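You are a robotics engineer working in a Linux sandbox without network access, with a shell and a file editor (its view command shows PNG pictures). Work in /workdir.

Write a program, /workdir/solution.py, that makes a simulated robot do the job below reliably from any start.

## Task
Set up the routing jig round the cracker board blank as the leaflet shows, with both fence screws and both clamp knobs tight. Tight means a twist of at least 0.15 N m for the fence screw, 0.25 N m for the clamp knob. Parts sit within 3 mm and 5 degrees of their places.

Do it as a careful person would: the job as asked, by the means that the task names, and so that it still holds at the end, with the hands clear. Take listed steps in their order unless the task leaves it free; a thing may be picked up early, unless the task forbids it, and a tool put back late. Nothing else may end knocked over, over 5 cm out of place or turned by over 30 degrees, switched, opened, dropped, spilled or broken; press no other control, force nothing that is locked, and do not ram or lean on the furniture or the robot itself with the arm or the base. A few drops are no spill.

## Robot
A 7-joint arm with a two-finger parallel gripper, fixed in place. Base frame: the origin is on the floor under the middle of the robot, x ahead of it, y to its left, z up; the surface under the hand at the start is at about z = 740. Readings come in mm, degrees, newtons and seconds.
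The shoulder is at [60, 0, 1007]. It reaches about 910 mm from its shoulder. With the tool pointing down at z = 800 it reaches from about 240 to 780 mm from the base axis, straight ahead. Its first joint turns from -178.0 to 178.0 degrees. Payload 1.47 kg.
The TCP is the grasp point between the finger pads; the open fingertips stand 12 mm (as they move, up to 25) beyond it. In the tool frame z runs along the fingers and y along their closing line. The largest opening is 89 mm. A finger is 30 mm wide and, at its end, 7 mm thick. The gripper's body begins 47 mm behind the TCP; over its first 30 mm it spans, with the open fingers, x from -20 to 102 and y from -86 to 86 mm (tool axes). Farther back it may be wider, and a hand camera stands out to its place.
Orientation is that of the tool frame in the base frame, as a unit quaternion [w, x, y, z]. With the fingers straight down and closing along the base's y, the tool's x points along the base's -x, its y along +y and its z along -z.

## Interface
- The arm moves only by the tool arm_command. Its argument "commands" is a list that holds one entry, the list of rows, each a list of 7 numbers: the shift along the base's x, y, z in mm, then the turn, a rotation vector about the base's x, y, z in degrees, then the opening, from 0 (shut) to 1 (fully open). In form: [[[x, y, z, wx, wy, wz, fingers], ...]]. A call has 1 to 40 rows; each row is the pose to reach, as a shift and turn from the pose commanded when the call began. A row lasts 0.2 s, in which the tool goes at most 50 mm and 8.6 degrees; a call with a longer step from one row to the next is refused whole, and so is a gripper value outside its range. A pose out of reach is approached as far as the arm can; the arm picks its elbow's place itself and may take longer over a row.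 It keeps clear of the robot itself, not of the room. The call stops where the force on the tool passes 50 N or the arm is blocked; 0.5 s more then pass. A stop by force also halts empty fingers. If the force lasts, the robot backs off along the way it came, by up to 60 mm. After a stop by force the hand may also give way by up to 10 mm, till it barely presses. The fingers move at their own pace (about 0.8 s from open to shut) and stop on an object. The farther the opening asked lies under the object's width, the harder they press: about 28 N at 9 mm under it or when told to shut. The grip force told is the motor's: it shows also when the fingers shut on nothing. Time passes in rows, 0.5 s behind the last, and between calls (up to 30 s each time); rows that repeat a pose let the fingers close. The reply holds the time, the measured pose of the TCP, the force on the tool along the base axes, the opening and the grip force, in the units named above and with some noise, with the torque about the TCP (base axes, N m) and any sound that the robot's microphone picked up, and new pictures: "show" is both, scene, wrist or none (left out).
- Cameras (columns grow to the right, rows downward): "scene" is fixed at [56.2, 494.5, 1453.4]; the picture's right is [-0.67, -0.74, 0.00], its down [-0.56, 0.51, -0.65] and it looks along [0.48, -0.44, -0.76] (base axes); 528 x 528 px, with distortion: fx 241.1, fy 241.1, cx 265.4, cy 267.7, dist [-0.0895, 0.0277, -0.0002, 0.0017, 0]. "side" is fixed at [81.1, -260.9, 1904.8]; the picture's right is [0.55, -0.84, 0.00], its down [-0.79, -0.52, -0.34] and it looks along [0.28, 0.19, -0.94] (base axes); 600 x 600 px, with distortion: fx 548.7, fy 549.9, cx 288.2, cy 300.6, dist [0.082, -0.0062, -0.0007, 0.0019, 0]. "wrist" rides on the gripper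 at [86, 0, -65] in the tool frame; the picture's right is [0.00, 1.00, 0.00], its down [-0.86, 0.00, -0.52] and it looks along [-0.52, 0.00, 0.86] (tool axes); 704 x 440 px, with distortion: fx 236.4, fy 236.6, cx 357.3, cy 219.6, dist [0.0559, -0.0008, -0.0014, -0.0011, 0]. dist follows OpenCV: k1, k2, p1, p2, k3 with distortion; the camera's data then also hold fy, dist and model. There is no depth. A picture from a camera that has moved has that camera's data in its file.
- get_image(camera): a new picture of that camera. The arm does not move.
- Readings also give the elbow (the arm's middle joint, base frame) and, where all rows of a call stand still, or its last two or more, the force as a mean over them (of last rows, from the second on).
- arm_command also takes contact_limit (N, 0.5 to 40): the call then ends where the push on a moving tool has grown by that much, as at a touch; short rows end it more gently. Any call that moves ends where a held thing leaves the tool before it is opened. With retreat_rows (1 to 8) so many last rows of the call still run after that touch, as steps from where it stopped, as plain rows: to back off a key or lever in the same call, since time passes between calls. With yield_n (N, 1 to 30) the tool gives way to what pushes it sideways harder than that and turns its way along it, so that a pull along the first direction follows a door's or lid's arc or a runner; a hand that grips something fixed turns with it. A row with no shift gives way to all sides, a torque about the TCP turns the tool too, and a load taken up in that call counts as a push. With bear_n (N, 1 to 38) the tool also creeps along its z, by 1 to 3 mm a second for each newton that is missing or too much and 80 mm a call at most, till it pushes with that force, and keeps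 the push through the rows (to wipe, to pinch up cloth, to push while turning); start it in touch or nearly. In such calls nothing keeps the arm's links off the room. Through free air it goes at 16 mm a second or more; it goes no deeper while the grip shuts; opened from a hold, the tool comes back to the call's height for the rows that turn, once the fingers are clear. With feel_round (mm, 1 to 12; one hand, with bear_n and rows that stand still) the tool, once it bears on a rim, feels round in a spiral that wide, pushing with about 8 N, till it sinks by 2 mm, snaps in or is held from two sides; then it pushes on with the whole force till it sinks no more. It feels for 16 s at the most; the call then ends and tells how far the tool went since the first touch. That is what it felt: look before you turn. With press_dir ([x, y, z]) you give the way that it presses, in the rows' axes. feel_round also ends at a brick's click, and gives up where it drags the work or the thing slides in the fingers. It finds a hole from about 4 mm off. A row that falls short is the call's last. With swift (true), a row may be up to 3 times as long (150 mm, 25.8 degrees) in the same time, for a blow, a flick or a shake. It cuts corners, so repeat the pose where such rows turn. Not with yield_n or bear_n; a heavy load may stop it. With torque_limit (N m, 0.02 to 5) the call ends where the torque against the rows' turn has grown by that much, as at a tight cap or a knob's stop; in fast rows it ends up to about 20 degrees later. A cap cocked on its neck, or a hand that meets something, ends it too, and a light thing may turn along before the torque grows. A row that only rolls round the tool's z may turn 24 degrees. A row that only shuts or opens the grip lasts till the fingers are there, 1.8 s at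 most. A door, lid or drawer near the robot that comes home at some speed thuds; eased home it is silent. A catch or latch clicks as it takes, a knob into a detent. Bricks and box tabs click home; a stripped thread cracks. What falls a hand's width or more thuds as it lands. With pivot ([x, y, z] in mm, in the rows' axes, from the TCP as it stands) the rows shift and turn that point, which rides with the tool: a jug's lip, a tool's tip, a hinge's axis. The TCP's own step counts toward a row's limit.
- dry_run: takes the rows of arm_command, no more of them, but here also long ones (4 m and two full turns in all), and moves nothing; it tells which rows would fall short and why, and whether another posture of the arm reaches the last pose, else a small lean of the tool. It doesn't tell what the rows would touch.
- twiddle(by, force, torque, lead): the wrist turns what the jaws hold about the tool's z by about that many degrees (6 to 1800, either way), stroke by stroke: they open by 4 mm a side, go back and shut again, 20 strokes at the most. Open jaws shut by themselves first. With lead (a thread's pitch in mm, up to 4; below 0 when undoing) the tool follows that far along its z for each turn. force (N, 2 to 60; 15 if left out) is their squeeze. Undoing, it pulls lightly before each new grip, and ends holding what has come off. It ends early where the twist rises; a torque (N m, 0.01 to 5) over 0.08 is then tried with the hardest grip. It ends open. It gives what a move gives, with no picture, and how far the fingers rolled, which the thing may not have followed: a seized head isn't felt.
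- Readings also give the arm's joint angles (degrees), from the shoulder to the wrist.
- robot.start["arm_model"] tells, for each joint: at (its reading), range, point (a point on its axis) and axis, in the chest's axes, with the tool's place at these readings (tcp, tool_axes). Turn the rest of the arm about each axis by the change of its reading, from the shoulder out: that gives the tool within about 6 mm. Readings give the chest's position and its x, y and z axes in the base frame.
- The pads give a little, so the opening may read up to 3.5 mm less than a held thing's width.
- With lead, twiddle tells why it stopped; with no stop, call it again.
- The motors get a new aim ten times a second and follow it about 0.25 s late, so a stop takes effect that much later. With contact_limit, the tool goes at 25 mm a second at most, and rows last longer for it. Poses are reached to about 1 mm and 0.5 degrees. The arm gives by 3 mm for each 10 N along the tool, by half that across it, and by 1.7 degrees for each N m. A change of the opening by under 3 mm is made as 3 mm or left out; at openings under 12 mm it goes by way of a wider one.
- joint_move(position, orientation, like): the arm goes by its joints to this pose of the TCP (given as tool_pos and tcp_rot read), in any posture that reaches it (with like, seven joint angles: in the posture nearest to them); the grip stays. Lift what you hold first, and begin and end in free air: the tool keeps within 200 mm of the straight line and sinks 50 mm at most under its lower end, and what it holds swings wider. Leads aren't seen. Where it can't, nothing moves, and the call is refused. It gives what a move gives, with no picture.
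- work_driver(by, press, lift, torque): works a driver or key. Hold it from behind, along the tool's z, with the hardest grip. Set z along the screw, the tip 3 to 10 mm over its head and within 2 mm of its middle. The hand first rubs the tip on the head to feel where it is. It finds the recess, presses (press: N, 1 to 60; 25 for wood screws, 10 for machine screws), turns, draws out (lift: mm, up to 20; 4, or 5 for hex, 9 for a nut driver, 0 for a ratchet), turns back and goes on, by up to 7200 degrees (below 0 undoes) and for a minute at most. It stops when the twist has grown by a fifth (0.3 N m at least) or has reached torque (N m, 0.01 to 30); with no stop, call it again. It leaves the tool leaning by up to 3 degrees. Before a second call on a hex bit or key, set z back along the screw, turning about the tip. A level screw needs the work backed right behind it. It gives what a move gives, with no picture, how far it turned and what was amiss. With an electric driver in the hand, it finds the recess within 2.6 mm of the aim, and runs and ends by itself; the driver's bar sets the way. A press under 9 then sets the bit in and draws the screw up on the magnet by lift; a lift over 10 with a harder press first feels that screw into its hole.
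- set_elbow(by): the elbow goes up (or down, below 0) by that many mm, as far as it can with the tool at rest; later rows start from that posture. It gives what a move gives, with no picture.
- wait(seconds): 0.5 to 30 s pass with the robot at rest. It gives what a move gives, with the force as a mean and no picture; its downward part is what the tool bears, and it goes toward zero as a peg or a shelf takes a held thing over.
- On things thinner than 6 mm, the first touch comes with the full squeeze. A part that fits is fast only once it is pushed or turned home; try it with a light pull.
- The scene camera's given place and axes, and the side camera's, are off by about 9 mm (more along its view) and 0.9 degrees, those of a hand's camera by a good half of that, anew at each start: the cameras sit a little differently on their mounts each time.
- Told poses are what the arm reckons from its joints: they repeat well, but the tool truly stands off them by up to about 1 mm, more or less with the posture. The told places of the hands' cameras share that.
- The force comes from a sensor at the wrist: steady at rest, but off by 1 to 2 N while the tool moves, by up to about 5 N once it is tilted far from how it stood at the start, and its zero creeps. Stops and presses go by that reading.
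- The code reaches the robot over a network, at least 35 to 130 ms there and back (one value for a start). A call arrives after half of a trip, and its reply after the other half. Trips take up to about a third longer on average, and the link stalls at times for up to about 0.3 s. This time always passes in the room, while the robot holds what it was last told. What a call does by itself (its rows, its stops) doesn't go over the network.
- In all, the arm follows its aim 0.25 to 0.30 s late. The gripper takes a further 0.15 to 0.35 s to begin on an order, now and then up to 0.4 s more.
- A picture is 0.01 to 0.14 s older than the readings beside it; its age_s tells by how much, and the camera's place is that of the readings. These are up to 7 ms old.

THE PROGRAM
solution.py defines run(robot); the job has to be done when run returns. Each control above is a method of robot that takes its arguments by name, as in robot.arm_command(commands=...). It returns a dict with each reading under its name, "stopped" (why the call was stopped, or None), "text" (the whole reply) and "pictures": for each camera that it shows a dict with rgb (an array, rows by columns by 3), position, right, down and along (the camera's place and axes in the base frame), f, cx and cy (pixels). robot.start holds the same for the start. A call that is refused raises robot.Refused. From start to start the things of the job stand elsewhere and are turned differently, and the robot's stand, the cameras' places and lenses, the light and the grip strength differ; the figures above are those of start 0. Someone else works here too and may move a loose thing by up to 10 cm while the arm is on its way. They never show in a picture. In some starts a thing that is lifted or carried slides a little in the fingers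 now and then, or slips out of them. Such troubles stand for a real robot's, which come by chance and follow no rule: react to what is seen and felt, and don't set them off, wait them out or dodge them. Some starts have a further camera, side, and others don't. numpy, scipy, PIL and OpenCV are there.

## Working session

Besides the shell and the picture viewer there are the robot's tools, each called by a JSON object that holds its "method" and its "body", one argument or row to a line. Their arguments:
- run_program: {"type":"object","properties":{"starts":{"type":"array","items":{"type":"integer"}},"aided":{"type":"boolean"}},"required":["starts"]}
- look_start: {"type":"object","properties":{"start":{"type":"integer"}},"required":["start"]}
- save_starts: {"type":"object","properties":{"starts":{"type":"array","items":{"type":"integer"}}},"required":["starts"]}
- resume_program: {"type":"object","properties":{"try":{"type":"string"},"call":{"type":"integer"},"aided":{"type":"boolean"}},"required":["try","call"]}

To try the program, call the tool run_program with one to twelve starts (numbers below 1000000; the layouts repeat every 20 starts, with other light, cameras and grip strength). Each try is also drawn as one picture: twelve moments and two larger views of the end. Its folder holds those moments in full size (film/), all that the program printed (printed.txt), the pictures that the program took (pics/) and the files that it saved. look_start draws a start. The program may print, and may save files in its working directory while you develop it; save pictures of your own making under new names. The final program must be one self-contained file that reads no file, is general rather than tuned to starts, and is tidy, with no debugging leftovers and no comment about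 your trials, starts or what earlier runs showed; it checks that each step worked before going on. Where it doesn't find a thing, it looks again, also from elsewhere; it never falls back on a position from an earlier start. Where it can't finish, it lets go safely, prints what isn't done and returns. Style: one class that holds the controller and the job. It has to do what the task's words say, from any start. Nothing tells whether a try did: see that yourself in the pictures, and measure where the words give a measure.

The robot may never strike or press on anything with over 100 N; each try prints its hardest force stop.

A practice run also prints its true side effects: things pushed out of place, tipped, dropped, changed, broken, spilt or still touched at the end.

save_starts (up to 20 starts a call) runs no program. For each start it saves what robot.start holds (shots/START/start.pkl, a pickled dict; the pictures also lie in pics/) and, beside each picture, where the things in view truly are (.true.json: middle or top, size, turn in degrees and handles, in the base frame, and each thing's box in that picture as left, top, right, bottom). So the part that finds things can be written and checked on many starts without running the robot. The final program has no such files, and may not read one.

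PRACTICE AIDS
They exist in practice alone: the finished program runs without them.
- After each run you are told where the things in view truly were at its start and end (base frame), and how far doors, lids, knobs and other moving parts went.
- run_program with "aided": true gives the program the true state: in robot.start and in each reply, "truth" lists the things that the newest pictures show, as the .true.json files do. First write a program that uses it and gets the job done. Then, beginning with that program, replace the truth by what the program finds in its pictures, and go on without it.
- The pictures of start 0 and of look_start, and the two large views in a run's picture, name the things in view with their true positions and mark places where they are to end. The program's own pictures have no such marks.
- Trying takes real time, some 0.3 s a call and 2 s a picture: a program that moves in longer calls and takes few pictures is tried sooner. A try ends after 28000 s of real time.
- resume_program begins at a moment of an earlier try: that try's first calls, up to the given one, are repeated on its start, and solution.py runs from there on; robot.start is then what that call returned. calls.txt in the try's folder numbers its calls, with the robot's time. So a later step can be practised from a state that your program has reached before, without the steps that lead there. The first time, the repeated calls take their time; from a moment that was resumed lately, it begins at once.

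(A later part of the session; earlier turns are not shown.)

```bash
cd /workdir; sed -n 1405,1725p dev/jig.py; cat dev/dbg.py
```

```text
    # ------------------------------------------------------------------ threads

    def roll(self, angle, step, lead=0.0, **options):
        """Turns the tool about the vertical, or about a held key, clockwise below 0 and along a lead."""
        count = int(abs(angle) / step) + 1
        rows = [[0, 0, float(lead * part / 360), 0, 0, float(part), self.opening]
                for part in angle * np.arange(1, count + 1) / count]
        if self.held is not None:
            options["pivot"] = (self.key_tip() - self.p).tolist()
        self.note(self.robot.arm_command(commands=[rows], **options))

    def twist(self):
        """The torque about the vertical on the tool as it stands."""
        self.follow([(self.p, self.R)] * 2)
        return self.reply["torque"][2]

    def wind(self, torque, rest, step):
        """Turns on in small steps till the twist has twice been read; tells whether it has."""
        reached = 0
        for _ in range(30):
            twist = self.twist() - rest
            reached += twist >= torque
            if reached == 2 or self.wrist_turn(self.p, self.R) < -165:
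                break
            if twist < torque:
                self.roll(-step if twist < 0.4 * torque else -step / 2, step)
        return reached == 2

    def spin(self, part, seat):
        """Turns a screw down, or a knob tight, with the fingers; tells whether that went as it should."""
        thread, how, knob = THREADS[part.kind], HANDLING[part.kind], part.kind == "knob"
        home, opening = self.on_jig(*seat), how.width + (18 if knob else 11)
        p = home + (thread.tips + self.tip(how.width)) * UP
        out = bearing(home - self.shoulder)
        R = self.attitude(out + 120 + wrap(bearing(part.R[:, 0]) + 30 - out, 60), 0)
        if not self.fly(p + 40 * UP, R):
            return False
        self.grip(opening)
        self.settle(p + 28 * UP, R)
        done = False
        for stroke in range((12 if knob else 6) if self.feel(p, R, 4, 2) < 2.5 else 0):
            if stroke:
                self.grip(opening)
                self.roll((155 - self.wrist_turn(self.p, self.R)) // 60 * 60, 23)
            self.settle(p, self.attitude(bearing(self.R[:, 1]) + 90, 0))
            rest = self.twist()
            self.grip(0)
            if not -4 < self.width - how.width < 7:
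                break
            angle = -150 - self.wrist_turn(self.p, self.R)
            if knob:
                self.roll(angle, 10, THREAD_PITCH, torque_limit=0.2)
                done = bool(self.reply["stopped"]) and self.wind(thread.torque, rest, 4)
            else:
                self.roll(angle, 20)
                done = stroke == 5
            if done:
                break
        self.grip(opening)
        self.feel(self.p + 40 * UP, self.R, 12, 5)
        return done

    def key_arc(self, middle):
        """Turns of the held key, clockwise by tens, through which the hand can swing it at a place."""
        straight = turn("z", -self.wrist_turn(*self.tool_for(middle, np.eye(3))))
        arcs = [[]]
        for angle in range(100, -141, -10):
            R = turn("z", angle) @ straight
            if self.crowding(*self.tool_for(middle, R), (self.width, self.width), 25) == 0:
                arcs[-1].append(R)
            else:
                arcs.append([])
        return max(arcs, key=len)

    def gauge(self):
        """Measures how the held key sits in the fingers, by the bearings of its handle's ends and its tip."""
        key = self.held
        if abs(key.R[1, 0]) > 0.5:
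            return
        facing = self.jig.R @ turn("z", 90 * np.sign(key.R[0, 0]))
        if not self.carry(*self.tool_for(self.on_jig(0, -65, KEY_LENGTH + 35), facing)):
            return
        view = self.snap()
        eye = (view.eye - view.p) @ view.R
        angles = np.arange(0, 85, 0.1)
        fan = eye * (1, 0, 1) + 165 * np.c_[-np.sin(np.radians(angles)), 0 * angles, np.cos(np.radians(angles))]
        pixels = self.project(view, view.p + (fan + np.array([(0, y, 0) for y in (-1, 0, 1)])[:, None]) @ view.R.T)
        orange, dark = (sample(view.tints[tint], pixels).mean(0) / 255 for tint in ("orange", "dark"))

        def slid(x):
            return self.thing("key", key.p + (x[0], 0, x[1]), turn("y", x[2]) @ key.R)

        def bearings(x):
            part = slid(x)
            points = np.vstack([KEY_CORNERS, [(side, 0, -KEY_LENGTH) for side in (-3, 3)]])
            rays = part.p + points @ part.R.T - eye
            seen = np.degrees(np.arctan2(-rays[:, 0], rays[:, 2]))
            return np.array([seen[:-2].min(), seen[:-2].max(), seen[-2:].min()])

        rise = ndimage.gaussian_filter1d(orange, 6, order=1)
        near, far = ((sign * rise * np.exp(-((angles - at) / 12) ** 2)).argmax()
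                     for sign, at in zip((1, -1), bearings(np.zeros(3))))
        tip = near - np.cumsum(dark[near - 3::-1] - 0.5).argmax() - 3
        weights = np.array([5, 5, 5 * (near - tip > 8)])
        fit = least_squares(lambda x: np.r_[weights * (bearings(x) - angles[[near, far, tip]]), x / (3, 5, 10)],
                            np.zeros(3))
        if (abs(fit.x) < (12, 14, 25)).all():
            self.held = slid(fit.x)

    def key_tip(self):
        key = self.load_pose()
        return key.p - KEY_LENGTH * key.R[:, 2]

    def drive(self, seat):
        """Feels the held hex key into a screw and turns it tight; tells whether it is tight."""
        head = self.on_jig(*seat) + SHAPES["screw"][0][1] * UP
        middle, misses, strokes, tight = head + KEY_LENGTH * UP, 5, 0, False
        ring = [np.zeros(3)] + self.rings((1.6, 6), (3.0, 10), (1.0, 4), (2.3, 8), (4.2, 14))
        while ring and not tight and self.holding():
            if misses >= 5:
                self.gauge()
                arc, misses, height = self.key_arc(middle), 0, 8
                if len(arc) < 11 or not self.carry(*self.tool_for(middle + 20 * UP, arc[0])):
                    return False
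            p, R = self.tool_for(middle + ring[0], arc[0])
            self.settle(p + height * UP, R)
            rest = self.twist()
            self.feel(p - 11 * UP, R, 2.5, 0.8)
            touch = self.key_tip()[2] - head[2]
            if touch > -6.5:
                self.roll(-72, 4, torque_limit=0.14, **PRESSING)
            depth = self.key_tip()[2] - head[2]
            inside = -6.5 < touch and -9 < depth < max(touch - 2.6, -2.6)
            if inside and not self.reply["stopped"] and len(arc) > 13:
                self.roll(-10 * (len(arc) - 13), 4, torque_limit=0.14, **PRESSING)
            if self.reply["stopped"] and touch > -6.5 and self.key_tip()[2] - head[2] > -9:
                self.follow([(self.p, self.R)] * 7, **dict(PRESSING, bear_n=6))
                tight = self.wind(THREADS["screw"].torque, rest, 2)
                self.roll(3, 3)
            strokes = strokes + 1 if inside and strokes < 3 else 0
            if not strokes:
                ring.pop(0)
                misses += 1 if -6.5 < depth < 4 else 3
            height = max(touch, 0) + 6
            self.feel(self.p + (height - depth) * UP, self.R, 18, 2.5)
        self.feel(self.p + 12 * UP, self.R, 18, 4)
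        return tight

    # ------------------------------------------------------------------ the job

    def in_seat(self, part, pose):
        period, miss = LOOKS[part.kind].period, part.p - pose[0]
        askew = abs(wrap(bearing(part.R[:, 0]) - bearing(pose[1][:, 0]), period)) if period >= 180 else 0
        if part.kind == "key":
            leaning = self.over_base(part.p)
            return (np.linalg.norm(miss[:2]) < 8 + 8 * leaning and -10 - 12 * leaning < miss[2] < 10
                    and (leaning or askew < 15) and slope(part.R[:, 2]) < 15)
        sink = THREADS[part.kind].sink if part.kind in THREADS else 0
        tilt = min(slope(part.R[:, 2]), slope(-part.R[:, 2]) if period == 180 else 180)
        return (np.linalg.norm(miss[:2]) < 2.7 and -3.5 - sink < miss[2] < 3.5
                and askew < 4 and tilt < (4 if period >= 180 else 15))

    def seen_at(self, kind, pose):
        """The part of a kind as a close look shows it about a pose, however poorly."""
        old = [thing for thing in self.loose(kind) if np.linalg.norm(thing.p - pose[0]) < 15]
        views = self.look_at(pose[0], 2, is_long(kind), old[0] if old else None)
        known = self.things
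        self.forget(*old)
        guesses = [self.thing(kind, pose[0] + rise * UP, turn("z", spin) @ pose[1]) for rise in (0, 4, -4)
                   for spin in range(0, 60 if kind == "knob" else 1, 15)]
        fits = [self.refine(guess, views, (3, 2, 1.5, 1.2), (3, 3, 5, 4, 4, 8)) for guess in guesses]
        self.things = known
        return max(fits, key=lambda fit: fit.score)

    def accept(self, part, pose):
        """Books a part as seated at a pose; a round one keeps the turn in which it was seen."""
        self.forget(*(thing for thing in self.loose(part.kind) if np.linalg.norm(thing.p - part.p) < 15))
        R = pose[1] if LOOKS[part.kind].period >= 180 else turn("z", bearing(part.R[:, 0]))
        part = self.thing(part.kind, pose[0], R)
        part.seated = True
        self.things.append(part)
        if sum(thing.seated for thing in self.things if thing.kind == part.kind) == LOOKS[part.kind].count:
            self.forget(*self.loose(part.kind) if part.kind != "key" else ())
        return part

    def key_homes(self):
        """The poses of the hex key in its holder."""
        if not self.loose("key holder"):
            self.find("key")
        for holder in self.loose("key holder"):
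            return [(holder.p + KEY_LENGTH * UP, turn("z", spin) @ holder.R) for spin in (0, 180)]
        raise Stuck("the hex key's holder was not found")

    def stand_key(self, poses):
        key = self.fit("key", poses)
        key.seated, key.score = False, SURE

    def relay(self, part, seats):
        """Lays a part down where it is easier to take; tells whether it was moved."""
        hold = self.plan_relay(part, seats)
        if not (hold and self.take(part, hold, True)):
            return False
        self.deliver(hold, False)
        return True

    def make_room(self, part, seats):
        """Moves what keeps the fingers from a part: the nearest small part, or for a while the hex key."""
        if part.kind == "screw" and any(self.distance(key, part.p) < 110 for key in self.loose("key")):
            homes, berth = self.key_homes(), np.r_[seats[0][0][:2], self.jig.p[2] + KEY_LENGTH]
            self.stand_key([(berth, self.jig.R @ turn("z", spin)) for spin in range(0, 360, 45)])
            for _ in range(3):
                part = self.find(part.kind, part.p)
                if self.relay(part, seats):
                    break
            self.stand_key(homes)
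            return
        others = [thing for kind in ("peg", "post", "bar", "knob", "screw") for thing in self.loose(kind)
                  if thing is not part and self.distance(thing, part.p) < 70]
        other = others and self.inspect(min(others, key=lambda thing: self.distance(thing, part.p)))
        if other:
            self.relay(other, None)

    def fit(self, kind, poses):
        """Puts a part into its seat, in one of the poses, and sees it there."""
        near, avoid, last = None, [], None
        for _ in range(12):
            part = self.find(kind, near, avoid)
            if self.in_seat(part, poses[0]):
                return self.accept(part, poses[0])
            hold = self.plan(part, poses, True)
            to_seat = hold is not None
            hold = hold or self.plan_relay(part, poses)
            if hold is None:
                if any(np.linalg.norm(part.p - p) < 12 for p in avoid):
                    self.make_room(part, poses)
                avoid.append(part.p)
                continue
            unmoved = last is not None and np.linalg.norm(part.p - last) < 3
            last = part.p
            done, near = self.deliver(hold, to_seat) if self.take(part, hold, not unmoved) else (False, part.p)
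            if not done:
                self.bad_holds.append(hold)
            elif to_seat:
                part = self.seen_at(kind, hold.goal)
                if part.score > 0.33 and self.in_seat(part, hold.goal):
                    return self.accept(part, hold.goal)
        raise Stuck(f"the {kind} did not go into its place")

    def fasten(self, kind, seat):
        """Fits a threaded part, turns it home and sees that it has gone all the way down."""
        poses, home = self.seat_poses(kind, seat), self.on_jig(*seat)
        part = self.fit(kind, poses)
        for _ in range(3):
            done = self.spin(part, seat)
            part.seated = False
            seen = self.seen_at(kind, (home, part.R))
            if seen.score < DOUBTFUL:
                part = self.fit(kind, poses)
            elif done and -5 < seen.p[2] - home[2] < 2.7:
                self.accept(seen, (home, seen.R))
                return
            else:
                part = self.accept(seen, poses[0])
        raise Stuck(f"the {kind} could not be turned home")

    def tighten(self, seats):
        """Tightens the screws in these seats with the hex key, and sees it back in its holder."""
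        for attempt in range(8):
            key, homes = self.find("key"), self.key_homes()
            if not self.in_seat(key, homes[0]):
                self.stand_key(homes)
            elif not seats:
                return
            else:
                key.p, key.R = homes[0]
                hold = self.plan(key, homes[:1], True)
                if hold and self.take(key, hold, attempt < 2):
                    seats = [seat for seat in seats if not self.drive(seat)]
                    self.deliver(hold, True)
                if hold:
                    self.bad_holds.append(hold)
        raise Stuck("the screws could not be tightened with the hex key")

    def park(self):
        """Empties the hand and takes it clear of the jig."""
        if self.holding():
            self.put_aside()
            self.let_go()
        if self.jig is not None and not self.fly(*self.overhead()):
            self.feel(self.p + 100 * UP, self.R, 8, 5)

    def do_step(self, kind, seats):
        for seat in seats:
            if kind in THREADS:
                self.fasten(kind, seat)
            else:
                self.fit(kind, self.seat_poses(kind, seat))
        if kind == "screw":
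            self.tighten(seats)

    def work(self):
        done = 0
        try:
            self.find_base()
            self.survey(self.calibrate())
            for kind, seats in STEPS:
                self.do_step(kind, seats)
                done += 1
        except (Stuck, self.robot.Refused) as trouble:
            print(f"Stopped: {trouble}. Not done: {', '.join(kind for kind, _ in STEPS[done:])}.")
        else:
            print("The jig is set up, with both screws and both knobs tight.")
        self.park()


def run(robot):
    JigSetter(robot).work()


import pickle, time, traceback
np.set_printoptions(suppress=True, precision=1, linewidth=200)
def tl(R): return np.degrees(np.arcsin(np.clip(-R[2, 0], -1, 1)))
class Count:
    def __init__(s, robot): s.r = robot; s.n = 0; s.start = robot.start; s.Refused = robot.Refused; s.refused = []
    def __getattr__(s, k):
        def f(**a):
            s.n += 1
            try: return getattr(s.r, k)(**a)
            except s.Refused as e:
                s.refused.append(str(e)[:70]); raise
        return f
class Dbg(JigSetter):
    def __init__(s, robot):
        s.T = {}; s.log = []; s.t0 = time.time(); s.scans = []; s.now = []; s.gauges = []; s.ev = open('ev.txt', 'w', buffering=1); s.plans = []
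        s.stats = []; s.seens = []
        super().__init__(Count(robot))
    def say(s, *a): print('#%d %ds' % (s.robot.n, s.reply.get('clock', 0)), *a, file=s.ev)
    def J(s, p): return (s.jig.R.T @ (p - s.jig.p)).round(1)
    def note(s, r):
        if r.get('truth') and r.get('pictures'): s.now = r['truth']
        super().note(r)
        if r.get('stopped') and 'as much as was asked' not in r['stopped']: s.say('   STOP', r['stopped'], s.force)
        if 'twid' in r.get('text', '') or 'rolled' in r.get('text', ''): s.say('   TW', ' | '.join(l for l in r['text'].split('\n') if 'roll' in l or 'stop' in l or 'sound' in l), s.J(s.p), 'j7', s.joints[6])
        elif 'sound' in r.get('text', ''): s.say('   SOUND', [l for l in r['text'].split('\n') if 'sound' in l])
        return r
    def snap(s):
        v = super().snap(); v.n = len(s.log)
        s.log.append({k: x for k, x in vars(v).items() if k not in ('tints', 'smooth', 'open', 'rgb')})
        s.log[-1]['truth'] = s.reply.get('truth')
        return v
    def state(s): return pickle.dumps((s.things, s.floors))
    def scan(s, views, middle, span, kinds):
        s.scans.append(([v.n for v in views], middle, span, list(kinds), s.state()))
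        super().scan(views, middle, span, kinds)
        if span[0] > 100: s.say('  scan', len(s.scans) - 1, s.J(middle), span, ' '.join('%s:%s' % (k, ','.join('%.2f' % t.score for t in s.loose(k))) for k in kinds))
    def err(s, t, back=3):
        L = [o for v in s.log[-back:] for o in v['truth'] or [] if o['name'].split()[-1] == t.kind]
        if not L: return ''
        b = min(L, key=lambda o: np.linalg.norm(t.p - o['centre']))
        return 'err %s t%s' % ((t.p - b['centre']).round(1), b['tilt'])
    def d(s, t, back=3): return 'None' if t is None else '%s %.2f %s t%.0f y%.1f %s' % (t.kind, t.score, s.J(t.p), slope(t.R[:, 2]), bearing(s.jig.R.T @ t.R[:, 0]), s.err(t, back))
    def inspect(s, part):
        k = len(s.scans); r = super().inspect(part)
        s.say(' inspect', k, s.d(r) if r else 'NONE for ' + s.d(part)); return r
    def deliver(s, h, to_seat):
        s.stats.append(s.held.kind[:2] + ('' if to_seat else '>'))
        return super().deliver(h, to_seat)
    def drive(s, seat):
        s.tw = []; s.driving = s.on_jig(*seat) + 17 * UP; s.say('  drive', seat, 'arc', len(s.key_arc(s.driving + 87 * UP)), 'tilt %.0f' % tl(s.R))
        r = super().drive(seat); s.driving = None; s.say('  drive', r, ' '.join(s.tw)); s.stats.append('D' if r else 'NODRIVE'); return r
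    driving = None
    def tipat(s):
        k = s.load_pose(); return str(s.jig.R.T @ (k.p - 87 * k.R[:, 2] - s.driving)).replace('  ', ' ').replace('[ ', '[')
    def plan_relay(s, part, seat):
        s.plans.append((part, seat, s.state())); r = super().plan_relay(part, seat)
        if r is None: s.say(' NO PLAN', len(s.plans) - 1); s.stats.append('noplan')
        return r
    def has_moved(s, part):
        r = super().has_moved(part)
        if r: s.say('  MOVED?', len(s.log) - 1, s.err(part, 1)); s.stats.append('moved')
        return r
    def take(s, part, hold, check):
        h = hold; ax = h.goal[1] @ h.load.R.T
        s.say('  take cost %.1f tilt %.0f wr %.0f open %.0f/%.0f load %s drop %.1f gap %.1f -> tilt %.0f wr %.0f %s' % (h.cost, tl(h.R), s.wrist_turn(h.p, h.R), h.opening, h.width, h.load.p, h.drop, h.gap, tl(ax), s.wrist_turn(h.goal[0], ax), s.J(h.goal[0]).round()))
        s.hold = hold; r = super().take(part, hold, check)
        if not r: s.say('  take FAILED'); s.stats.append('notaken')
        return r
    def grip(s, w):
        super().grip(w)
        if w == 0 and getattr(s, 'hold', None) is not None and np.linalg.norm(s.p - s.hold.p) < 8:
            s.say('  gripped %.1f off %s F %s' % (s.width, (s.p - s.hold.p), s.force))
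    def gauge(s):
        a = s.held; n = len(s.log); super().gauge(); b = s.held
        tip = lambda k: k.p - 87 * k.R[:, 2]
        o = [o for o in (s.log[-1]['truth'] or []) if 'key' in o['name']]
        s.gauges.append((len(s.log) - 1, a, b))
        s.say('  gauge', len(s.log) > n and n, 'c', a.p, b.p - a.p, 'tip', tip(b) - tip(a), o and 'mid err %s t%s' % ((b.p - 39 * b.R[:, 2] - (o[0]['centre'] - s.p) @ s.R), o[0]['tilt']))
    def fly(s, p, R, untangle=True):
        if not untangle: s.say('   untangled', s.J(s.p), s.joints)
        r = super().fly(p, R, untangle)
        if not r and untangle and s.jig is not None and s.inverse(p, R) is not None: s.say('   fly failed', s.J(s.p), s.J(p), 'tilt %.0f wr %.0f' % (tl(R), s.wrist_turn(p, R)), len(s.robot.refused)); s.robot.refused = []
        return r
    def carry(s, p, R):
        r = super().carry(p, R)
        if not r: s.say('  carry FAILED', s.J(s.p), s.J(p), s.width)
        return r
    def insert(s, goal, drop):
        s.goal = goal; s.probes = []; r = super().insert(goal, drop)
        s.say('  insert', r, ' '.join(s.probes)); s.stats.append(str(len(s.probes)) if r else 'NOTIN'); s.goal = None
        return r
    def push(s, rest, depth=0.0):
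        r = super().push(rest, depth)
        if getattr(s, 'goal', None) is not None and s.held is not None and np.ndim(rest):
            s.probes.append(('%s%s' % (s.jig.R.T @ (s.load_pose().p - s.goal[0]), (s.jig.R.T @ r).round())).replace('. ', ' ').replace('.]', ']').replace('  ', ' ').replace('[ ', '['))
        return r
    def recover(s, kind):
        s.say('  LOST', kind, s.J(s.p)); s.stats.append('LOST'); return super().recover(kind)
    def put_aside(s):
        s.say('  put aside'); return super().put_aside()
    def fit(s, kind, poses):
        s.say('==', kind, s.J(poses[0][0]), '%ds real' % (time.time() - s.t0)); return super().fit(kind, poses)
    def spin(s, part, seat):
        s.tw = []; r = super().spin(part, seat); s.say('  spin', r, ' '.join(s.tw)); s.stats.append('T' if r else 'NOTTIGHT'); return r
    tw = []
    def roll(s, angle, step, lead=0.0, **o):
        a = s.wrist_turn(s.p, s.R); w = s.width; t = s.driving is not None and s.tipat(); super().roll(angle, step, lead, **o)
        if angle < -9 and t: s.tw.append('%s>%s%.0f%s' % (t, s.tipat(), s.wrist_turn(s.p, s.R) - a, '!' if s.reply['stopped'] else ''))
        elif angle < -20: s.tw.append('[%.0f w%.1f>%.1f T%.2f%s]' % (s.wrist_turn(s.p, s.R) - a, w, s.width, s.reply['torque'][2], '!' if s.reply['stopped'] else ''))
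    def twist(s):
        r = super().twist(); s.tw.append('%.2f' % r); return r
    def seen_at(s, kind, pose):
        s.seens.append((len(s.log), kind, pose, s.state())); r = super().seen_at(kind, pose)
        s.say(' seen_at', len(s.seens) - 1, s.d(r, 2), 'miss', s.jig.R.T @ (r.p - pose[0])); return r
    def find(s, *a):
        if time.time() - s.t0 > CAP: raise TimeoutError()
        return super().find(*a)
    def save(s):
        pickle.dump(dict(log=s.log, scans=s.scans, mount=s.mount, cast=s.cast, jig=s.jig, things=s.things, floors=s.floors, gauges=s.gauges, plans=s.plans, seens=s.seens,
                         start={k: v for k, v in s.robot.start.items() if k != 'pictures'}), open('log.pkl', 'wb'))


CAP = 7000
def run(robot):
    s = Dbg(robot)
    try:
        job(s) if 'job' in globals() else s.work()
    except Exception:
        traceback.print_exc(file=s.ev); print(traceback.format_exc()[-400:])
    finally:
        s.save(); s.say('END %ds real' % (time.time() - s.t0), ' '.join(s.stats))
```

```bash
cd /workdir/dev; cat mock.py; echo ------; cat o34.py; echo -----; cat o31.py; echo ----; cat off.py; echo ---; cat ed.py
```

```text
"kinematic dry run of the whole job on a logged scene (no contacts, no pictures)"
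import sys, os, time
from show import *
exec(open('/workdir/dev/dbg.py').read().split('CAP =')[0]); CAP=1e9
os.makedirs("/tmp/m%d"%os.getpid()); os.chdir("/tmp/m%d"%os.getpid())
class Mock:
    class Refused(Exception): pass
    def __init__(m,start): m.start=start
    def rep(m,stopped=None):
        s=m.s; j=s.inverse(m.p,m.R)
        if j is None: s.say('   out of easy reach',s.J(m.p))
        return {'tool_pos':m.p,'tcp_rot':np.roll(Rotation.from_matrix(m.R).as_quat(),1),'joint angles':s.joints if j is None else j,'width':m.w,'wrist_force':[0,0,0.],'torque':[0,0,m.T],'stopped':stopped,'text':''}
    def arm_command(m,commands,**o):
        import json; json.dumps([commands,o]); rows=np.array(commands[0]); assert 1<=len(rows)<=40,len(rows)
        d=np.diff(np.vstack([np.zeros(7),rows]),axis=0); assert np.linalg.norm(d[:,:3],axis=1).max()<=50
        Rs=[np.eye(3)]+[rotation(r[3:6]) for r in rows]; a=max(angle_between(x,y) for x,y in zip(Rs,Rs[1:]))
        assert a<=8.6 or (a<=24 and abs(m.R[2,2])>0.999),a
        r=rows[-1]; m.p=m.p+r[:3]; m.R=rotation(r[3:6])@m.R
        m.w=max(r[6]*89,m.obj) if r[6]==0 else r[6]*89
        if r[6]>0: m.T=0
        if 'torque_limit' in o: m.T+=0.5; return m.rep('torque')
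        if r[5]>0.5: m.T=0
        return m.rep()
    def joint_move(m,position,orientation,like):
        m.p=np.array(position); m.R=Rotation.from_quat(np.roll(orientation,-1)).as_matrix(); return m.rep()
class M(Dbg):
    def find(s,kind,near=None,avoid=()):
        L=[t for t in s.loose(kind) if not any(np.linalg.norm(t.p-p)<12 for p in avoid)] or s.loose(kind)
        if not L: raise Stuck('none '+kind)
        t=min(L,key=lambda t:np.linalg.norm(t.p-(s.jig.p if near is None else near))); s.say(' find',s.d(t)); return t
    def has_moved(s,p): return False
    def inspect(s,p): return p
    def gauge(s): s.carry(*s.tool_for(s.on_jig(0,-65,122),s.jig.R@turn("z",90*np.sign(s.held.R[0,0]))))
    def take(s,part,hold,check): s.robot.r.obj=hold.width; return super().take(part,hold,check)
    def spin(s,part,seat): s.robot.r.obj=HANDLING[part.kind].width; return super().spin(part,seat)
    def put_down(s,goal):
        r=super().put_down(goal); s.glide(*s.tool_for(*goal)); return r
    def seen_at(s,kind,pose):
        t=s.thing(kind,*pose); t.score=0.8; return t
def scene(run):
    s0,V,D=load(run); r=Mock(D['start']); s=M(r); r.s=s
    s.jig=s0.jig; s.mount=s0.mount; s.things,s.floors=pickle.loads(D['scans'][1][4])
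    r.p,r.R=s.overhead(); r.w=0; r.obj=0; r.T=0; s.note(r.rep()); return s
if __name__=='__main__':
  for run in sys.argv[1:]:
    s=scene(run); t=time.time()
    for kind,seats in STEPS:
        try: s.do_step(kind,seats)
        except Stuck as e: s.stats.append('STUCK:'+str(e))
    s.park(); print(run,'%ds'%(time.time()-t),' '.join(s.stats)); os.system('grep -E "drive .*arc|reach|failed|FAILED" ev.txt | cut -c1-120 | head -6; cp ev.txt /tmp/ev_'+run+'.txt')
------
from show import *
s,V,D=load('023_start102')
for part,seats,st in D['plans'][1:3]:
    s.things,s.floors=pickle.loads(st); print(desc(s,D,part),'axis',bearing(s.jig.R.T@part.R[:,2]).round(1), 'r',np.linalg.norm((part.p-s.shoulder)[:2]))
    s.things=[t for t in s.things if np.linalg.norm(t.p-part.p)>1]
    for h in s.holds(part,True)[:4]:
        rise=s.rise_over(part,h.p,h.R,h.width)
        print('   tilt %.0f wr %.0f cost %.1f'%(tl(h.R),s.wrist_turn(h.p,h.R),h.cost),s.crowding(h.p,h.R,(h.width,h.width+7),rise,part),s.room(h.p,h.R,h.width,s.things),s.room(h.p,h.R,h.width,s.floors),s.setting(h,seats,41)[0])
part,seats,st=D['plans'][0]; s.things,s.floors=pickle.loads(st); s.things=[t for t in s.things if np.linalg.norm(t.p-part.p)>1]
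for poses in itertools.islice(s.clearings('screw',s.at_rest(part)),6):
    print((s.jig.R.T@(poses[0][0]-s.jig.p)).round(),['%d:%s'%(bearing(s.jig.R.T@p[1][:,2]),w and '%.0f/%.0f'%(w.cost,tl(w.R))) for p in poses for w in [s.plan(s.thing('screw',*p),seats,True)]])
s,V,D=load('023_start104')
part,seats,st=D['plans'][-1]; s.things,s.floors=pickle.loads(st); s.things=[t for t in s.things if np.linalg.norm(t.p-part.p)>1]
print([(round(tl(h.R)),round(s.wrist_turn(h.p,h.R))) for h in s.holds(part,False) if abs(tl(h.R))>25][:40])
for poses in itertools.islice(s.clearings('peg',s.at_rest(part)@turn('y',90)),6):
    print((s.jig.R.T@(poses[0][0]-s.jig.p)).round(),['%d:%s'%(bearing(s.jig.R.T@p[1][:,2]),w and '%.0f/%.0f'%(w.cost,tl(w.R))) for p in poses for w in [s.plan(s.thing('peg',*p),seats,True)]])
-----
from show import *
for run in ('023_start108','023_start119'):
    s,V,D=load(run); part,seat,st=D['plans'][-1]; s.things,s.floors=pickle.loads(st)
    s.things=[t for t in s.things if np.linalg.norm(t.p-part.p)>1]
    ax=bearing(part.R[:,2]); print(run,'axis',ax)
    print('yaw  obl '+' '.join('%9d'%t for t in (30,-20,-30,-38,-45,-50,-55,-60)))
    for yaw in range(-180,180,15):
        row=[]
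        for tilt in (30,-20,-30,-38,-45,-50,-55,-60):
            R=s.attitude(yaw,tilt); tip=part.p+np.array([0,0,-4]); 
            corner=np.array([-15*np.sign(-tilt)*(1),0,25.]); corner=max([np.array([15,0,25.]),np.array([-15,0,25.])],key=lambda c:-(R@c)[2])
            p=tip-R@corner
            if s.inverse(p,R) is None: row.append('        .'); continue
            r0=s.room(p,R,34,s.things); rv=min(s.room(p+l*UP,R,34,s.things) for l in (15,30,45)); ra=min(s.room(p+6*UP-l*R[:,2],R,34,s.things) for l in (0,25,50,75))
            row.append('%3.0f%3.0f%3.0f'%(r0,rv,ra) if r0>0 else '        x')
        if any(r.strip()!='.' for r in row): print('%4d %3.0f '%(yaw,wrap(yaw-ax,180))+' '.join(row))
----
import pickle, sys, importlib
sys.path.insert(0,'/workdir/dev')
from jig import *
import jig
from cam import save, grid
np.set_printoptions(suppress=True, precision=2, linewidth=170)
class Fake:
    start = pickle.load(open('/workdir/shots/0/start.pkl','rb'))
    class Refused(Exception): pass
def load(run):
    D = pickle.load(open(f'/workdir/runs/{run}/log.pkl','rb'))
    f = Fake()
    if 'start' in D: f.start = D['start']
    s = JigSetter(f); s.mount=D['mount']; s.cast=D['cast']; s.jig=D['jig']; s.things=D['things']; s.floors=D['floors']
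    import glob; files = sorted(glob.glob(f'/workdir/runs/{run}/pics/*_wrist.png'), key=lambda f: int(f.split('/')[-1].split('_')[0]))[1:]
    class V:
        c = {}
        def __len__(self): return len(D['log'])
        def __getitem__(self, i):
            if i not in self.c:
                v = Record(**D['log'][i]); v.rgb = (v.rgb if 'rgb' in D['log'][i] else cv2.imread(files[i])[..., ::-1]).astype(np.uint8); s.aim(v); s.prepare(v); self.c[i] = v
            return self.c[i]
    return s, V(), D
def overlay(s, t, v, h=40, z=5, others=(), dots=True):
    c = s.project(v, t.p); M = np.array([[z,0,z*(h-c[0])],[0,z,z*(h-c[1])]])
    im = np.clip(cv2.warpAffine(v.rgb, M, (int(2*h*z),int(2*h*z)), flags=cv2.INTER_CUBIC),0,255).astype(np.uint8)
    if dots:
        E, sil = s.visible_edges(t, v, list(others))
        if len(E):
            px = s.project(v, t.p + E[:, :3] @ t.R.T)
            for q, k in zip(px*z + M[:,2], sil):
                cv2.circle(im, (int(round(q[0])), int(round(q[1]))), 1 if z>2 else 0, (255,0,255) if k else (0,255,255), -1)
    return im
def nearest_truth(D, t):
    L = D['T'].get(t.kind) if 'T' in D else [o for v in D['log'] for o in v['truth'] or [] if o['name'].split()[-1] == t.kind]
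    return L and min(L, key=lambda o: np.linalg.norm(t.p - o['centre']))
def desc(s, D, t):
    b = nearest_truth(D, t)
    j = s.jig.R.T @ (t.p - s.jig.p)
    return '%-9s %.2f jig %s tilt %3.0f %s' % (t.kind, t.score, j.round(1), slope(t.R[:,2]), 'err %s tilt %s' % ((t.p - b['centre']).round(1), b['tilt']) if b else '')
def rescan(s, V, D, i, kinds=None):
    n,m,sp,k,st = D['scans'][i]; s.things, s.floors = pickle.loads(st)
    s.scan([V[j] for j in n], m, sp, kinds or k)
    return [V[j] for j in n], m
---
class Ed:
    def __init__(s, f='/workdir/dev/jig.py'): s.f=f; s.s=open(f).read()
    def rep(s,a,b,n=1):
        assert s.s.count(a)==n, (s.s.count(a), a)
        s.s=s.s.replace(a,b)
    def meth(s,name,new):
        "replace a whole method"
        import re
        m=re.search(r'\n    def %s\(.*?(?=\n\n    (?:def |@|# ---|patience)|\n\n\n)'%name, s.s, re.S); assert m, name
        s.s=s.s[:m.start()]+('\n'+new.strip('\n') if new else '')+s.s[m.end()+(0 if new else 1):]
    def save(s):
        compile(s.s,s.f,'exec'); open(s.f,'w').write(s.s)
```

```bash
cd /workdir; sed -n 510,895p dev/jig.py
```

```text
    def snap(self):
        """A picture from the hand camera with what is needed to measure in it."""
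        reply = self.note(self.robot.arm_command(commands=[[[0, 0, 0, 0, 0, 0, self.opening]]], show="wrist"))
        picture = reply["pictures"]["wrist"]
        view = Record(rgb=np.array(picture["rgb"], np.uint8), p=self.p, R=self.R, width=self.width,
                      told_eye=np.array(picture["position"], float),
                      told_axes=np.array([picture[axis] for axis in ("right", "down", "along")], float),
                      f=np.array([picture["f"], picture["fy"]]), centre=np.array([picture["cx"], picture["cy"]]),
                      dist=np.array(picture["dist"], float))
        self.aim(view)
        if self.cast is not None:
            self.prepare(view)
        return view

    def aim(self, view):
        view.eye = view.told_eye + self.mount[:3] @ view.told_axes
        view.axes = Rotation.from_rotvec(self.mount[3:], degrees=True).as_matrix() @ view.told_axes

    @staticmethod
    def project(view, points):
        local = (points - view.eye) @ view.axes.T
        flat = np.clip(local[..., :2] / np.maximum(local[..., 2:], 1e-3), -2.2, 2.2)
        x, y = flat[..., 0], flat[..., 1]
        k1, k2, p1, p2, k3 = view.dist
        r2 = x * x + y * y
        gain = 1 + r2 * (k1 + r2 * (k2 + r2 * k3))
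        return np.stack([x * gain + 2 * p1 * x * y + p2 * (r2 + 2 * x * x),
                         y * gain + 2 * p2 * x * y + p1 * (r2 + 2 * y * y)], -1) * view.f + view.centre

    @staticmethod
    def in_picture(view, pixels):
        return ((pixels > 4) & (pixels < np.array(view.rgb.shape[1::-1]) - 5)).all(-1)

    @staticmethod
    def plane(middle, R, half_length, half_width, cell):
        x, y = np.meshgrid(np.arange(-half_length, half_length + 1e-6, cell),
                           np.arange(-half_width, half_width + 1e-6, cell))
        return middle + np.stack([x, y, 0 * x], -1) @ R.T

    def prepare(self, view):
        """Adds the colour maps to a view, and the mask of what the fingers leave open."""
        rgb = view.rgb.astype(np.float32)
        logs = np.log(cv2.GaussianBlur(rgb, (0, 0), 0.7) + 6)
        red, blue = (logs[..., i] - logs[..., 1] - cast for i, cast in zip((0, 2), self.cast.tolist()))

        def near(r, b, zero, one):
            return ramp(np.hypot(red - r, blue - b), zero, one)

        def spread(image):
            small = cv2.resize(image, None, fx=0.25, fy=0.25, interpolation=cv2.INTER_AREA)
            return cv2.resize(cv2.GaussianBlur(small, (0, 0), 7), image.shape[::-1])

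        green, wood, grey = near(-0.18, 0.14, 0.08, 0.04), near(0.05, -0.07, 0.15, 0.09), near(-0.12, 0.22, 0.24, 0.14)
        ground = np.maximum(green, wood) + 1e-3
        light = logs[..., 1] - spread(logs[..., 1] * ground) / spread(ground)
        gleam = ramp(light, 0.1, 0.25) * ramp(blue + 2 * red, -0.15, -0.25) * ramp(blue, 0.12, 0.05)
        tints = {
            "green": green,
            "paper": grey,
            "dark": grey * ramp(light, -0.3, -0.55),
            "white": grey * ramp(light, -0.4, -0.2) * ramp(red, -0.24, -0.19)
            * np.maximum(ramp(red + blue, -0.01, 0.05), ramp(light, 0.12, 0.25)),
            "blue": ramp(blue - red, 0.45, 0.62),
            "red": ramp(red + 0.6 * blue, 0.42, 0.52),
            "brass": np.maximum(ramp(blue + 1.2 * red, -0.15, -0.3), gleam) * ramp(red, 0.45, 0.35),
            "beech": near(0.23, -0.1, 0.13, 0.07),
            "ply": wood * ramp(light, -0.3, -0.1),
            "brown": near(0.17, -0.2, 0.25, 0.15) * ramp(light, -0.05, -0.25),
            "orange": ramp(red, 0.16, 0.26) * ramp(red + 0.6 * blue, 0.7, 0.55)
            * np.maximum(ramp(light, -0.9, -0.6), ramp(red - blue, 0.7, 1.0)),
        }
        view.tints = {name: np.uint8(255 * tint + 0.5) for name, tint in tints.items()}
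        view.smooth = np.uint16(64 * cv2.GaussianBlur(rgb, (0, 0), 0.6))
        mask = np.zeros(view.rgb.shape[:2], np.uint8)
        mask[1:-25, 1:-1] = 1
        for box in self.finger_boxes(view.width):
            corners = self.project(view, view.p + np.array(list(itertools.product(*box))) @ view.R.T)
            cv2.fillConvexPoly(mask, cv2.convexHull(corners.round().astype(np.int32)), 0)
        view.open = cv2.erode(mask, np.ones((5, 5)))

    def view_pose(self, target, yaw, tilt, distance, raised=0.0):
        """The tool's pose that shows a target at a distance, raised above the picture's middle."""
        R = self.attitude(yaw, tilt)
        sight = R @ turn("y", raised - 31) @ UP
        return Record(p=target - distance * sight - R @ (86, 0, -65), R=R, sight=sight, distance=distance)

    def look_at(self, target, count, wide=False, ignore=None):
        """Pictures of a place from directions that tell its position well."""
        self.grip(0)
        distances = (230, 270, 320) if wide else (170, 205, 250, 310)
        options, out = [], bearing(target - self.shoulder)
        screens = [thing for thing in self.things if thing is not ignore]
        for yaw, tilt, raised in itertools.product(range(-120, 121, 30), (0, -20, -40), (4, 22)):
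            for distance in distances:
                pose = self.view_pose(target, out + yaw, tilt, distance, raised)
                if pose.p[2] > self.jig.p[2] + 85 and self.room(pose.p, pose.R, 0, self.things) > 14:
                    pose.joints = self.inverse(pose.p, pose.R)
                    ray = target - np.arange(25, 140, 5)[:, None] * pose.sight
                    hidden = any(self.distance(thing, ray).min() < 6 for thing in screens)
                    pose.weight = (0.1 if hidden else 1.0) * (1 + tilt / 150 - raised / 100) * (200 / distance) ** 2
                    options += [] if pose.joints is None else [pose]
                    break

        def doubt(poses):
            known = sum(pose.weight * (np.eye(3) - np.outer(pose.sight, pose.sight)) for pose in poses)
            return np.trace(np.linalg.inv(known + 0.02 * np.eye(3)))

        def way(pose):
            return abs(pose.joints - self.joints).max()

        views, taken = [], []
        while options and len(views) < count:
            chosen = []
            while len(chosen) < min(count - len(views), len(options)):
                chosen.append(min((pose for pose in options if not any(pose is c for c in chosen)),
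                                  key=lambda pose: doubt(taken + chosen + [pose]) * (1 + way(pose) / 2000)))
            pose = min(chosen, key=way)
            options = [other for other in options if other is not pose]
            if self.fly(pose.p, pose.R):
                taken.append(pose)
                views.append(self.snap())
        return views

    # ------------------------------------------------------------------ the base

    def dark_spots(self, view, grid):
        """How much each cell of a 2 mm grid looks like a hole."""
        pixels = self.project(view, grid)
        grey = cv2.GaussianBlur(np.log(sample(view.rgb.mean(2), pixels) + 8), (0, 0), 0.8)
        spots = cv2.morphologyEx(grey, cv2.MORPH_BLACKHAT, cv2.getStructuringElement(cv2.MORPH_ELLIPSE, (11, 11)))
        return cv2.GaussianBlur(spots * self.in_picture(view, pixels), (0, 0), 1.2)

    def match_base(self, view, height):
        """How many of the base's holes a view shows in their pattern, and the base's pose."""
        grid = self.plane(np.r_[view.eye[:2], height], np.eye(3), 520, 520, 2)
        dark = self.dark_spots(view, grid)
        peaks = (dark == ndimage.maximum_filter(dark, 9)) & (dark > 0.25)
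        spots = grid[peaks][np.argsort(-dark[peaks])[:150]] @ (1, 1j, 0)
        holes, best = BASE_HOLES @ (1, 1j, 0), (0.0, None)
        for a, b in ((3, 4), (0, 1), (2, 4)):
            turns = (spots[None] - spots[:, None]) / (holes[b] - holes[a])
            for i, j in np.argwhere(abs(abs(turns) - 1) < 0.07):
                middle = spots[i] - turns[i, j] * holes[a]
                misses = abs((middle + turns[i, j] * holes)[:, None] - spots).min(1)
                count = np.exp(-(misses / 5) ** 2).sum()
                if count > best[0]:
                    R = turn("z", np.angle(turns[i, j], deg=True))
                    best = count, self.thing("base", (middle.real, middle.imag, height), R)
        return best

    def find_base(self):
        """Looks down on the table from high up till the base shows."""
        self.grip(0)
        height, out = self.shoulder[2] - 247, bearing(self.p - self.shoulder)
        best = 0.0, None
        for reach, side in itertools.product((340, 460), sorted((-15, 15, 45, -45), key=lambda a: abs(a - out))):
            p = self.shoulder + turn("z", side) @ (reach, 0, 75)
            if self.fly(p, self.attitude(side, -25)):
                best = max(best, self.match_base(self.snap(), height), key=lambda match: match[0])
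            if best[0] > 6.2:
                break
        if best[0] < 5.2:
            raise Stuck("the jig's base was not found")
        self.place_base(best[1])

    def place_base(self, base):
        self.jig = base
        self.floors = [base, self.thing("table", base.p, base.R)]
        self.things = [self.thing(kind, base.p, base.R) for kind in ("fittings", "beside the table")]

    def hole_pixel(self, view, middle, radius, search):
        """Where a hole of the base, expected about there, lies in a view; None if it is unclear."""
        grid = self.plane(middle, np.eye(3), search + 10, search + 10, 0.5)
        pixels = self.project(view, grid)
        if not self.in_picture(view, pixels).all():
            return None
        grey = np.float32(view.rgb[..., 2] if radius > 6 else view.rgb.mean(2))
        patch = np.log(sample(grey, pixels) + 8)
        blob = (cv2.GaussianBlur(patch, (0, 0), 6) - cv2.GaussianBlur(patch, (0, 0), 12))[20:-20, 20:-20]
        middle = grid[20:-20, 20:-20].reshape(-1, 3)[blob.argmin()].copy()
        angles = np.linspace(0, 2 * np.pi, 48, endpoint=False)
        spokes = np.c_[np.cos(angles), np.sin(angles), 0 * angles]
        for span in (3, 1.5, 1.5):
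            radii = radius + np.arange(-span, span, 0.1)
            profiles = sample(grey, self.project(view, middle + spokes[:, None] * radii[:, None]), cv2.INTER_CUBIC)
            rim = radii[ndimage.gaussian_filter1d(profiles, 4, axis=1, order=1, mode="nearest").argmax(1)]
            fit = least_squares(lambda x: x[2] + spokes[:, :2] @ x[:2] - rim, [0, 0, radius],
                                loss="cauchy", f_scale=0.2)
            middle[:2] += fit.x[:2]
        sharp = np.percentile(abs(fit.fun), 80) < 0.4 and abs(fit.x[2] - radius) < 1
        return self.project(view, middle) if sharp else None

    def pattern_shift(self, view):
        """By how much the base's holes appear displaced in a view."""
        dark = np.minimum(self.dark_spots(view, self.plane(self.jig.p, self.jig.R, 260, 110, 2)), 0.7)
        votes = sum(dark[round(35 + y / 2):, round(110 + x / 2):][:41, :41] for x, y, _ in BASE_HOLES)
        row, column = np.unravel_index(ndimage.gaussian_filter(votes, 1).argmax(), votes.shape)
        return self.jig.R @ (2 * column - 40, 2 * row - 40, 0)

    def calibrate(self):
        """Measures the base's pose and the camera's mount together, on the base's holes."""
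        views, away = [], bearing(self.jig.R[:, 1])
        for x, yaw, tilt in ((-90, -110, 0), (110, -80, 18), (-100, -50, -30), (0, -25, 15), (0, 0, -15),
                             (100, 50, -30), (0, 70, -40), (-110, 80, 18), (90, 110, 0)):
            pose = self.view_pose(self.on_jig(x, -15), away + yaw, tilt, 250, 5)
            if self.fly(pose.p, pose.R):
                views.append(self.snap())

        def holes(x):
            return x[6:9] + BASE_HOLES @ turn("z", x[9]).T

        def misses(x):
            self.mount = x[:6]
            for view in views:
                self.aim(view)
            places = holes(x)
            return np.ravel([self.project(view, places[i]) - pixel for view, i, pixel in seen])

        x = np.r_[self.mount, self.jig.p, bearing(self.jig.R[:, 0])]
        for search in (5, 2):
            seen = [(view, i, self.hole_pixel(view, hole, BASE_HOLE_RADII[i], search)) for view in views
                    for i, hole in enumerate(holes(x) + (self.pattern_shift(view) if search > 2 else 0))]
            seen = [entry for entry in seen if entry[2] is not None]
            if len(seen) < 12:
                raise Stuck("the base's holes were not seen well enough")
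            x = least_squares(misses, x, loss="soft_l1", f_scale=0.3).x
            error = np.median(abs(misses(x)))
        if error > 0.6:
            raise Stuck("the hand camera could not be calibrated")
        self.place_base(self.thing("base", x[6:9], turn("z", x[9])))
        colours = []
        for view in views:
            pixels = self.project(view, self.plane(self.jig.p, self.jig.R, 130, 40, 10))
            colours.append(sample(view.rgb, pixels)[self.in_picture(view, pixels) & (pixels[..., 1] < 250)])
        colours = np.vstack(colours)
        logs = np.log(colours[colours[:, 0] <= max(235, np.percentile(colours[:, 0], 10))] + 6)
        self.cast = np.median(logs[:, ::2] - logs[:, 1:2], 0)
        for view in views:
            self.prepare(view)
        return views

    # ------------------------------------------------------------------ finding parts

    def tint_map(self, views, tint, grid):
        """How much of a colour the views agree on at each point of a grid."""
        total = weight = 0
        for view in views:
            pixels = self.project(view, grid)
            share = sample(view.open, pixels) * ramp(np.linalg.norm(grid - view.eye, axis=-1), 650, 350)
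            total, weight = total + share * sample(view.tints[tint], pixels) / 255, weight + share
        return (total / np.maximum(weight, 1)).astype(np.float32)

    def stencils(self, kind, tilt, cell):
        """For each yaw of a resting part: its turn, and a filter that answers to its footprint."""
        if ("stencils", kind, tilt) not in self.cache:
            look, found = LOOKS[kind], []
            period = 360 if tilt % 180 else look.period or look.step
            for yaw in np.arange(0, period, look.step):
                R = turn("z", yaw) @ tipped(kind, tilt)
                cells = (self.solid(kind) @ R[:2].T / cell).round().astype(int)
                half = abs(cells).max(0) + 4
                mask = np.zeros(2 * half[::-1] + 1, np.float32)
                mask[cells[:, 1] + half[1], cells[:, 0] + half[0]] = 1
                ring = cv2.dilate(mask, cv2.getStructuringElement(cv2.MORPH_ELLIPSE, (7, 7))) - mask
                found.append((R, mask / mask.sum() - 0.8 * ring / ring.sum()))
            self.cache["stencils", kind, tilt] = found
        return self.cache["stencils", kind, tilt]

    def propose(self, kind, views, middle, span, levels):
        """Rough poses of a kind of part that rests on one of the levels, within a span of a place."""
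        length = SHAPES[kind][0][2][2]
        cell, rim = (3.0 if length > 30 else 1.5), max(length, 25) + 12
        grid = self.plane(middle * (1, 1, 0), self.jig.R, span[0] + rim, span[1] + rim, cell)
        maps, guesses = {}, []
        for tilt in LOOKS[kind].rests:
            stencils = self.stencils(kind, tilt, cell)
            lift = self.underside(kind, stencils[0][0])
            bulk = stencils[0][0][2, 2] * np.mean(SHAPES[kind][0][:2])
            best, choice = np.zeros(grid.shape[:2]), np.zeros(grid.shape[:2] + (2,))
            for level in {"key": LEVELS[1:3], "socket": LEVELS[1:2]}.get(kind, levels) if tilt == 0 else levels:
                height = 3 * round((self.jig.p[2] + level + lift + bulk) / 3)
                if height not in maps:
                    maps[height] = self.tint_map(views, LOOKS[kind].tint, grid + height * UP)
                for index, (_, stencil) in enumerate(stencils if maps[height].max() > 0.3 else []):
                    answer = cv2.filter2D(maps[height], -1, stencil, borderType=cv2.BORDER_CONSTANT)
                    choice[answer > best] = index, self.jig.p[2] + level + lift
                    best = np.maximum(best, answer)
            peaks = np.argwhere((best == ndimage.maximum_filter(best, 7)) & (best > 0.22)
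                                & self.within(grid, middle, span))
            for row, column in peaks[np.argsort(-best[tuple(peaks.T)])][:2 * LOOKS[kind].count + 2]:
                index, height = choice[row, column]
                guesses.append(self.thing(kind, grid[row, column] + height * UP, self.jig.R @ stencils[int(index)][0]))
        if LOOKS[kind].period == 360:
            guesses += [self.thing(kind, guess.p, turn("z", 180) @ guess.R) for guess in guesses]
        return guesses

    def visible_edges(self, part, view, screens):
        """The edge points of a part that a view shows, and which of them are its silhouette."""
        edges = self.edges(part.kind)
        points = part.p + edges[:, :3] @ part.R.T
        sight = view.eye - points
        sight /= np.linalg.norm(sight, axis=1, keepdims=True)
        first, second = (((edges[:, i:i + 3] @ part.R.T) * sight).sum(1) > 0 for i in (6, 9))
        silhouette = first != second
        keep = np.nonzero(silhouette | (first & (edges[:, 12] > 0)))[0]
        keep = keep[sample(view.open, self.project(view, points[keep])[None])[0] > 0]
        rays = points[keep, None] + sight[keep, None] * np.geomspace(1, 110, 60 if part.kind == "key" else 18)[:, None]
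        clear = np.ones(len(keep), bool)
        for thing in [part] + screens if len(keep) else []:
            clear &= self.distance(thing, rays).min(1) > -0.25
        return edges[keep[clear]], silhouette[keep[clear]]

    def probe_edges(self, part, view, edges, silhouette, reach):
        """Seeks each edge point's edge in the picture, across it and within about reach."""
        points = part.p + edges[:, :3] @ part.R.T
        pixel = np.linalg.norm(view.eye - points, axis=1) / view.f[0]
        across = np.cross(view.eye - points, edges[:, 3:6] @ part.R.T)
        outward = (across * ((edges[:, 6:9] + edges[:, 9:12]) @ part.R.T)).sum(1)
        across *= (np.where(outward < 0, -1, 1) / (np.linalg.norm(across, axis=1) + 1e-9))[:, None]
        half = int(2 * reach / pixel.mean()) + 7
        steps = np.arange(-half, half + 1) / 2
        start = self.project(view, points)
        lines = start[:, None] + (self.project(view, points + across * pixel[:, None]) - start)[:, None] * steps[:, None]
        colour = sample(view.smooth, lines, cv2.INTER_CUBIC) / 64
        tint = sample(view.tints[LOOKS[part.kind].tint], lines) / 255
        strength = np.linalg.norm(colour[:, 4:-2] - colour[:, 2:-4], axis=2) / (colour[:, 3:-3].mean(2) + 60)
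        outer = silhouette & (edges[:, 13] == 0)
        merit = np.sqrt(strength) * np.where(outer[:, None], np.clip(0.4 + tint[:, :-6] - tint[:, 6:], 0.05, 1), 0.5)
        merit *= np.exp(-0.5 * (steps[3:-3] * pixel[:, None] / reach) ** 2)
        peak = (strength[:, 1:-1] >= strength[:, :-2]) & (strength[:, 1:-1] > strength[:, 2:])
        row, best = np.arange(len(points)), (merit[:, 1:-1] * peak).argmax(1)
        a, b, c = (strength[row, best + i] for i in range(3))
        offset = steps[best + 4] + 0.25 * np.clip((a - c) / np.minimum(a - 2 * b + c, -1e-6), -1, 1)
        trust = ramp(b, 0.015, 0.06) * peak[row, best]
        return points, across, offset * pixel, trust, pixel, tint[:, half - 5], silhouette

    def refine(self, guess, views, reaches=(5, 4, 3, 2, 1.5, 1.2), slack=(8, 8, 8, 12, 12, 12), frame=None):
        """Fits a part's edges to the views; slack is how far it may shift and turn in a frame."""
        part = self.thing(guess.kind, guess.p, guess.R)
        extent = SHAPES[part.kind][0][2][2] + 70
        screens = [thing for thing in self.things + self.floors
                   if thing is not guess and self.distance(thing, part.p) < extent]
        axes = np.kron(np.eye(2), np.eye(3) if frame is None else frame)
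        stiffness = axes @ np.diag(1 / np.r_[slack[:3], np.radians(slack[3:])] ** 2) @ axes.T
        for index, reach in enumerate(reaches):
            if index % 2 == 0:
                seen = [(view, *self.visible_edges(part, view, screens)) for view in views]
                seen = [entry for entry in seen if entry[2].sum() > 8]
            if not seen:
                return part
            found = zip(*(self.probe_edges(part, *entry, reach) for entry in seen))
            points, across, offset, trust, pixel, tint, silhouette = map(np.concatenate, found)
            lever = np.c_[across, np.cross(points - part.p, across)]
            drift = np.r_[part.p - guess.p, np.radians(rotvec(part.R @ guess.R.T))]
            step = np.zeros(6)
            for _ in range(4):
                weight = trust / pixel ** 2 / (1 + ((offset - lever @ step) / (0.35 * reach)) ** 2)
                step = np.linalg.solve(lever.T @ (lever * weight[:, None]) + stiffness,
                                       lever.T @ (weight * offset) - stiffness @ drift)
            part.p, part.R = part.p + step[:3], Rotation.from_rotvec(step[3:]).as_matrix() @ part.R
        agreement = trust * np.exp(-((offset - lever @ step) / (0.4 + 0.6 * pixel)) ** 2)
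        shown = ramp(silhouette.sum() * 1.0 / len(views), 5, 25)
        part.score = agreement[silhouette].mean() * np.sqrt(tint[silhouette].mean()) * shown
        return part

    @staticmethod
    def at_rest(part):
        """The nearest turn in which a part can rest on level ground."""
        tilt, hinge = slope(part.R[:, 2]), np.cross(UP, part.R[:, 2]) + 1e-9
        rest = min(LOOKS[part.kind].rests, key=lambda angle: abs(angle - tilt))
        return rotation((rest - tilt) * hinge / np.linalg.norm(hinge)) @ part.R

    def measure(self, guess, views):
        """Fits a thing freely, and then as resting on a level surface if it nearly does."""
        free = self.refine(guess, views)
        R = self.at_rest(free)
        if free.score < DOUBTFUL or angle_between(R, free.R) > (2.3 if is_long(free.kind) else 16):
            return free
        rise = min(self.jig.p[2] + np.array(LEVELS) + self.underside(free.kind, R) - free.p[2], key=abs)
        level = abs(rise) < 4
        rested = self.refine(self.thing(free.kind, free.p + level * rise * UP, R), views, (2, 1.5, 1.2),
                             (8, 8, 0.02 if level else 8, 0.02, 0.02, 12))
        return rested if rested.score > (0.75 if level else 0.9) * free.score else free

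    def overlaps(self, part, other):
```

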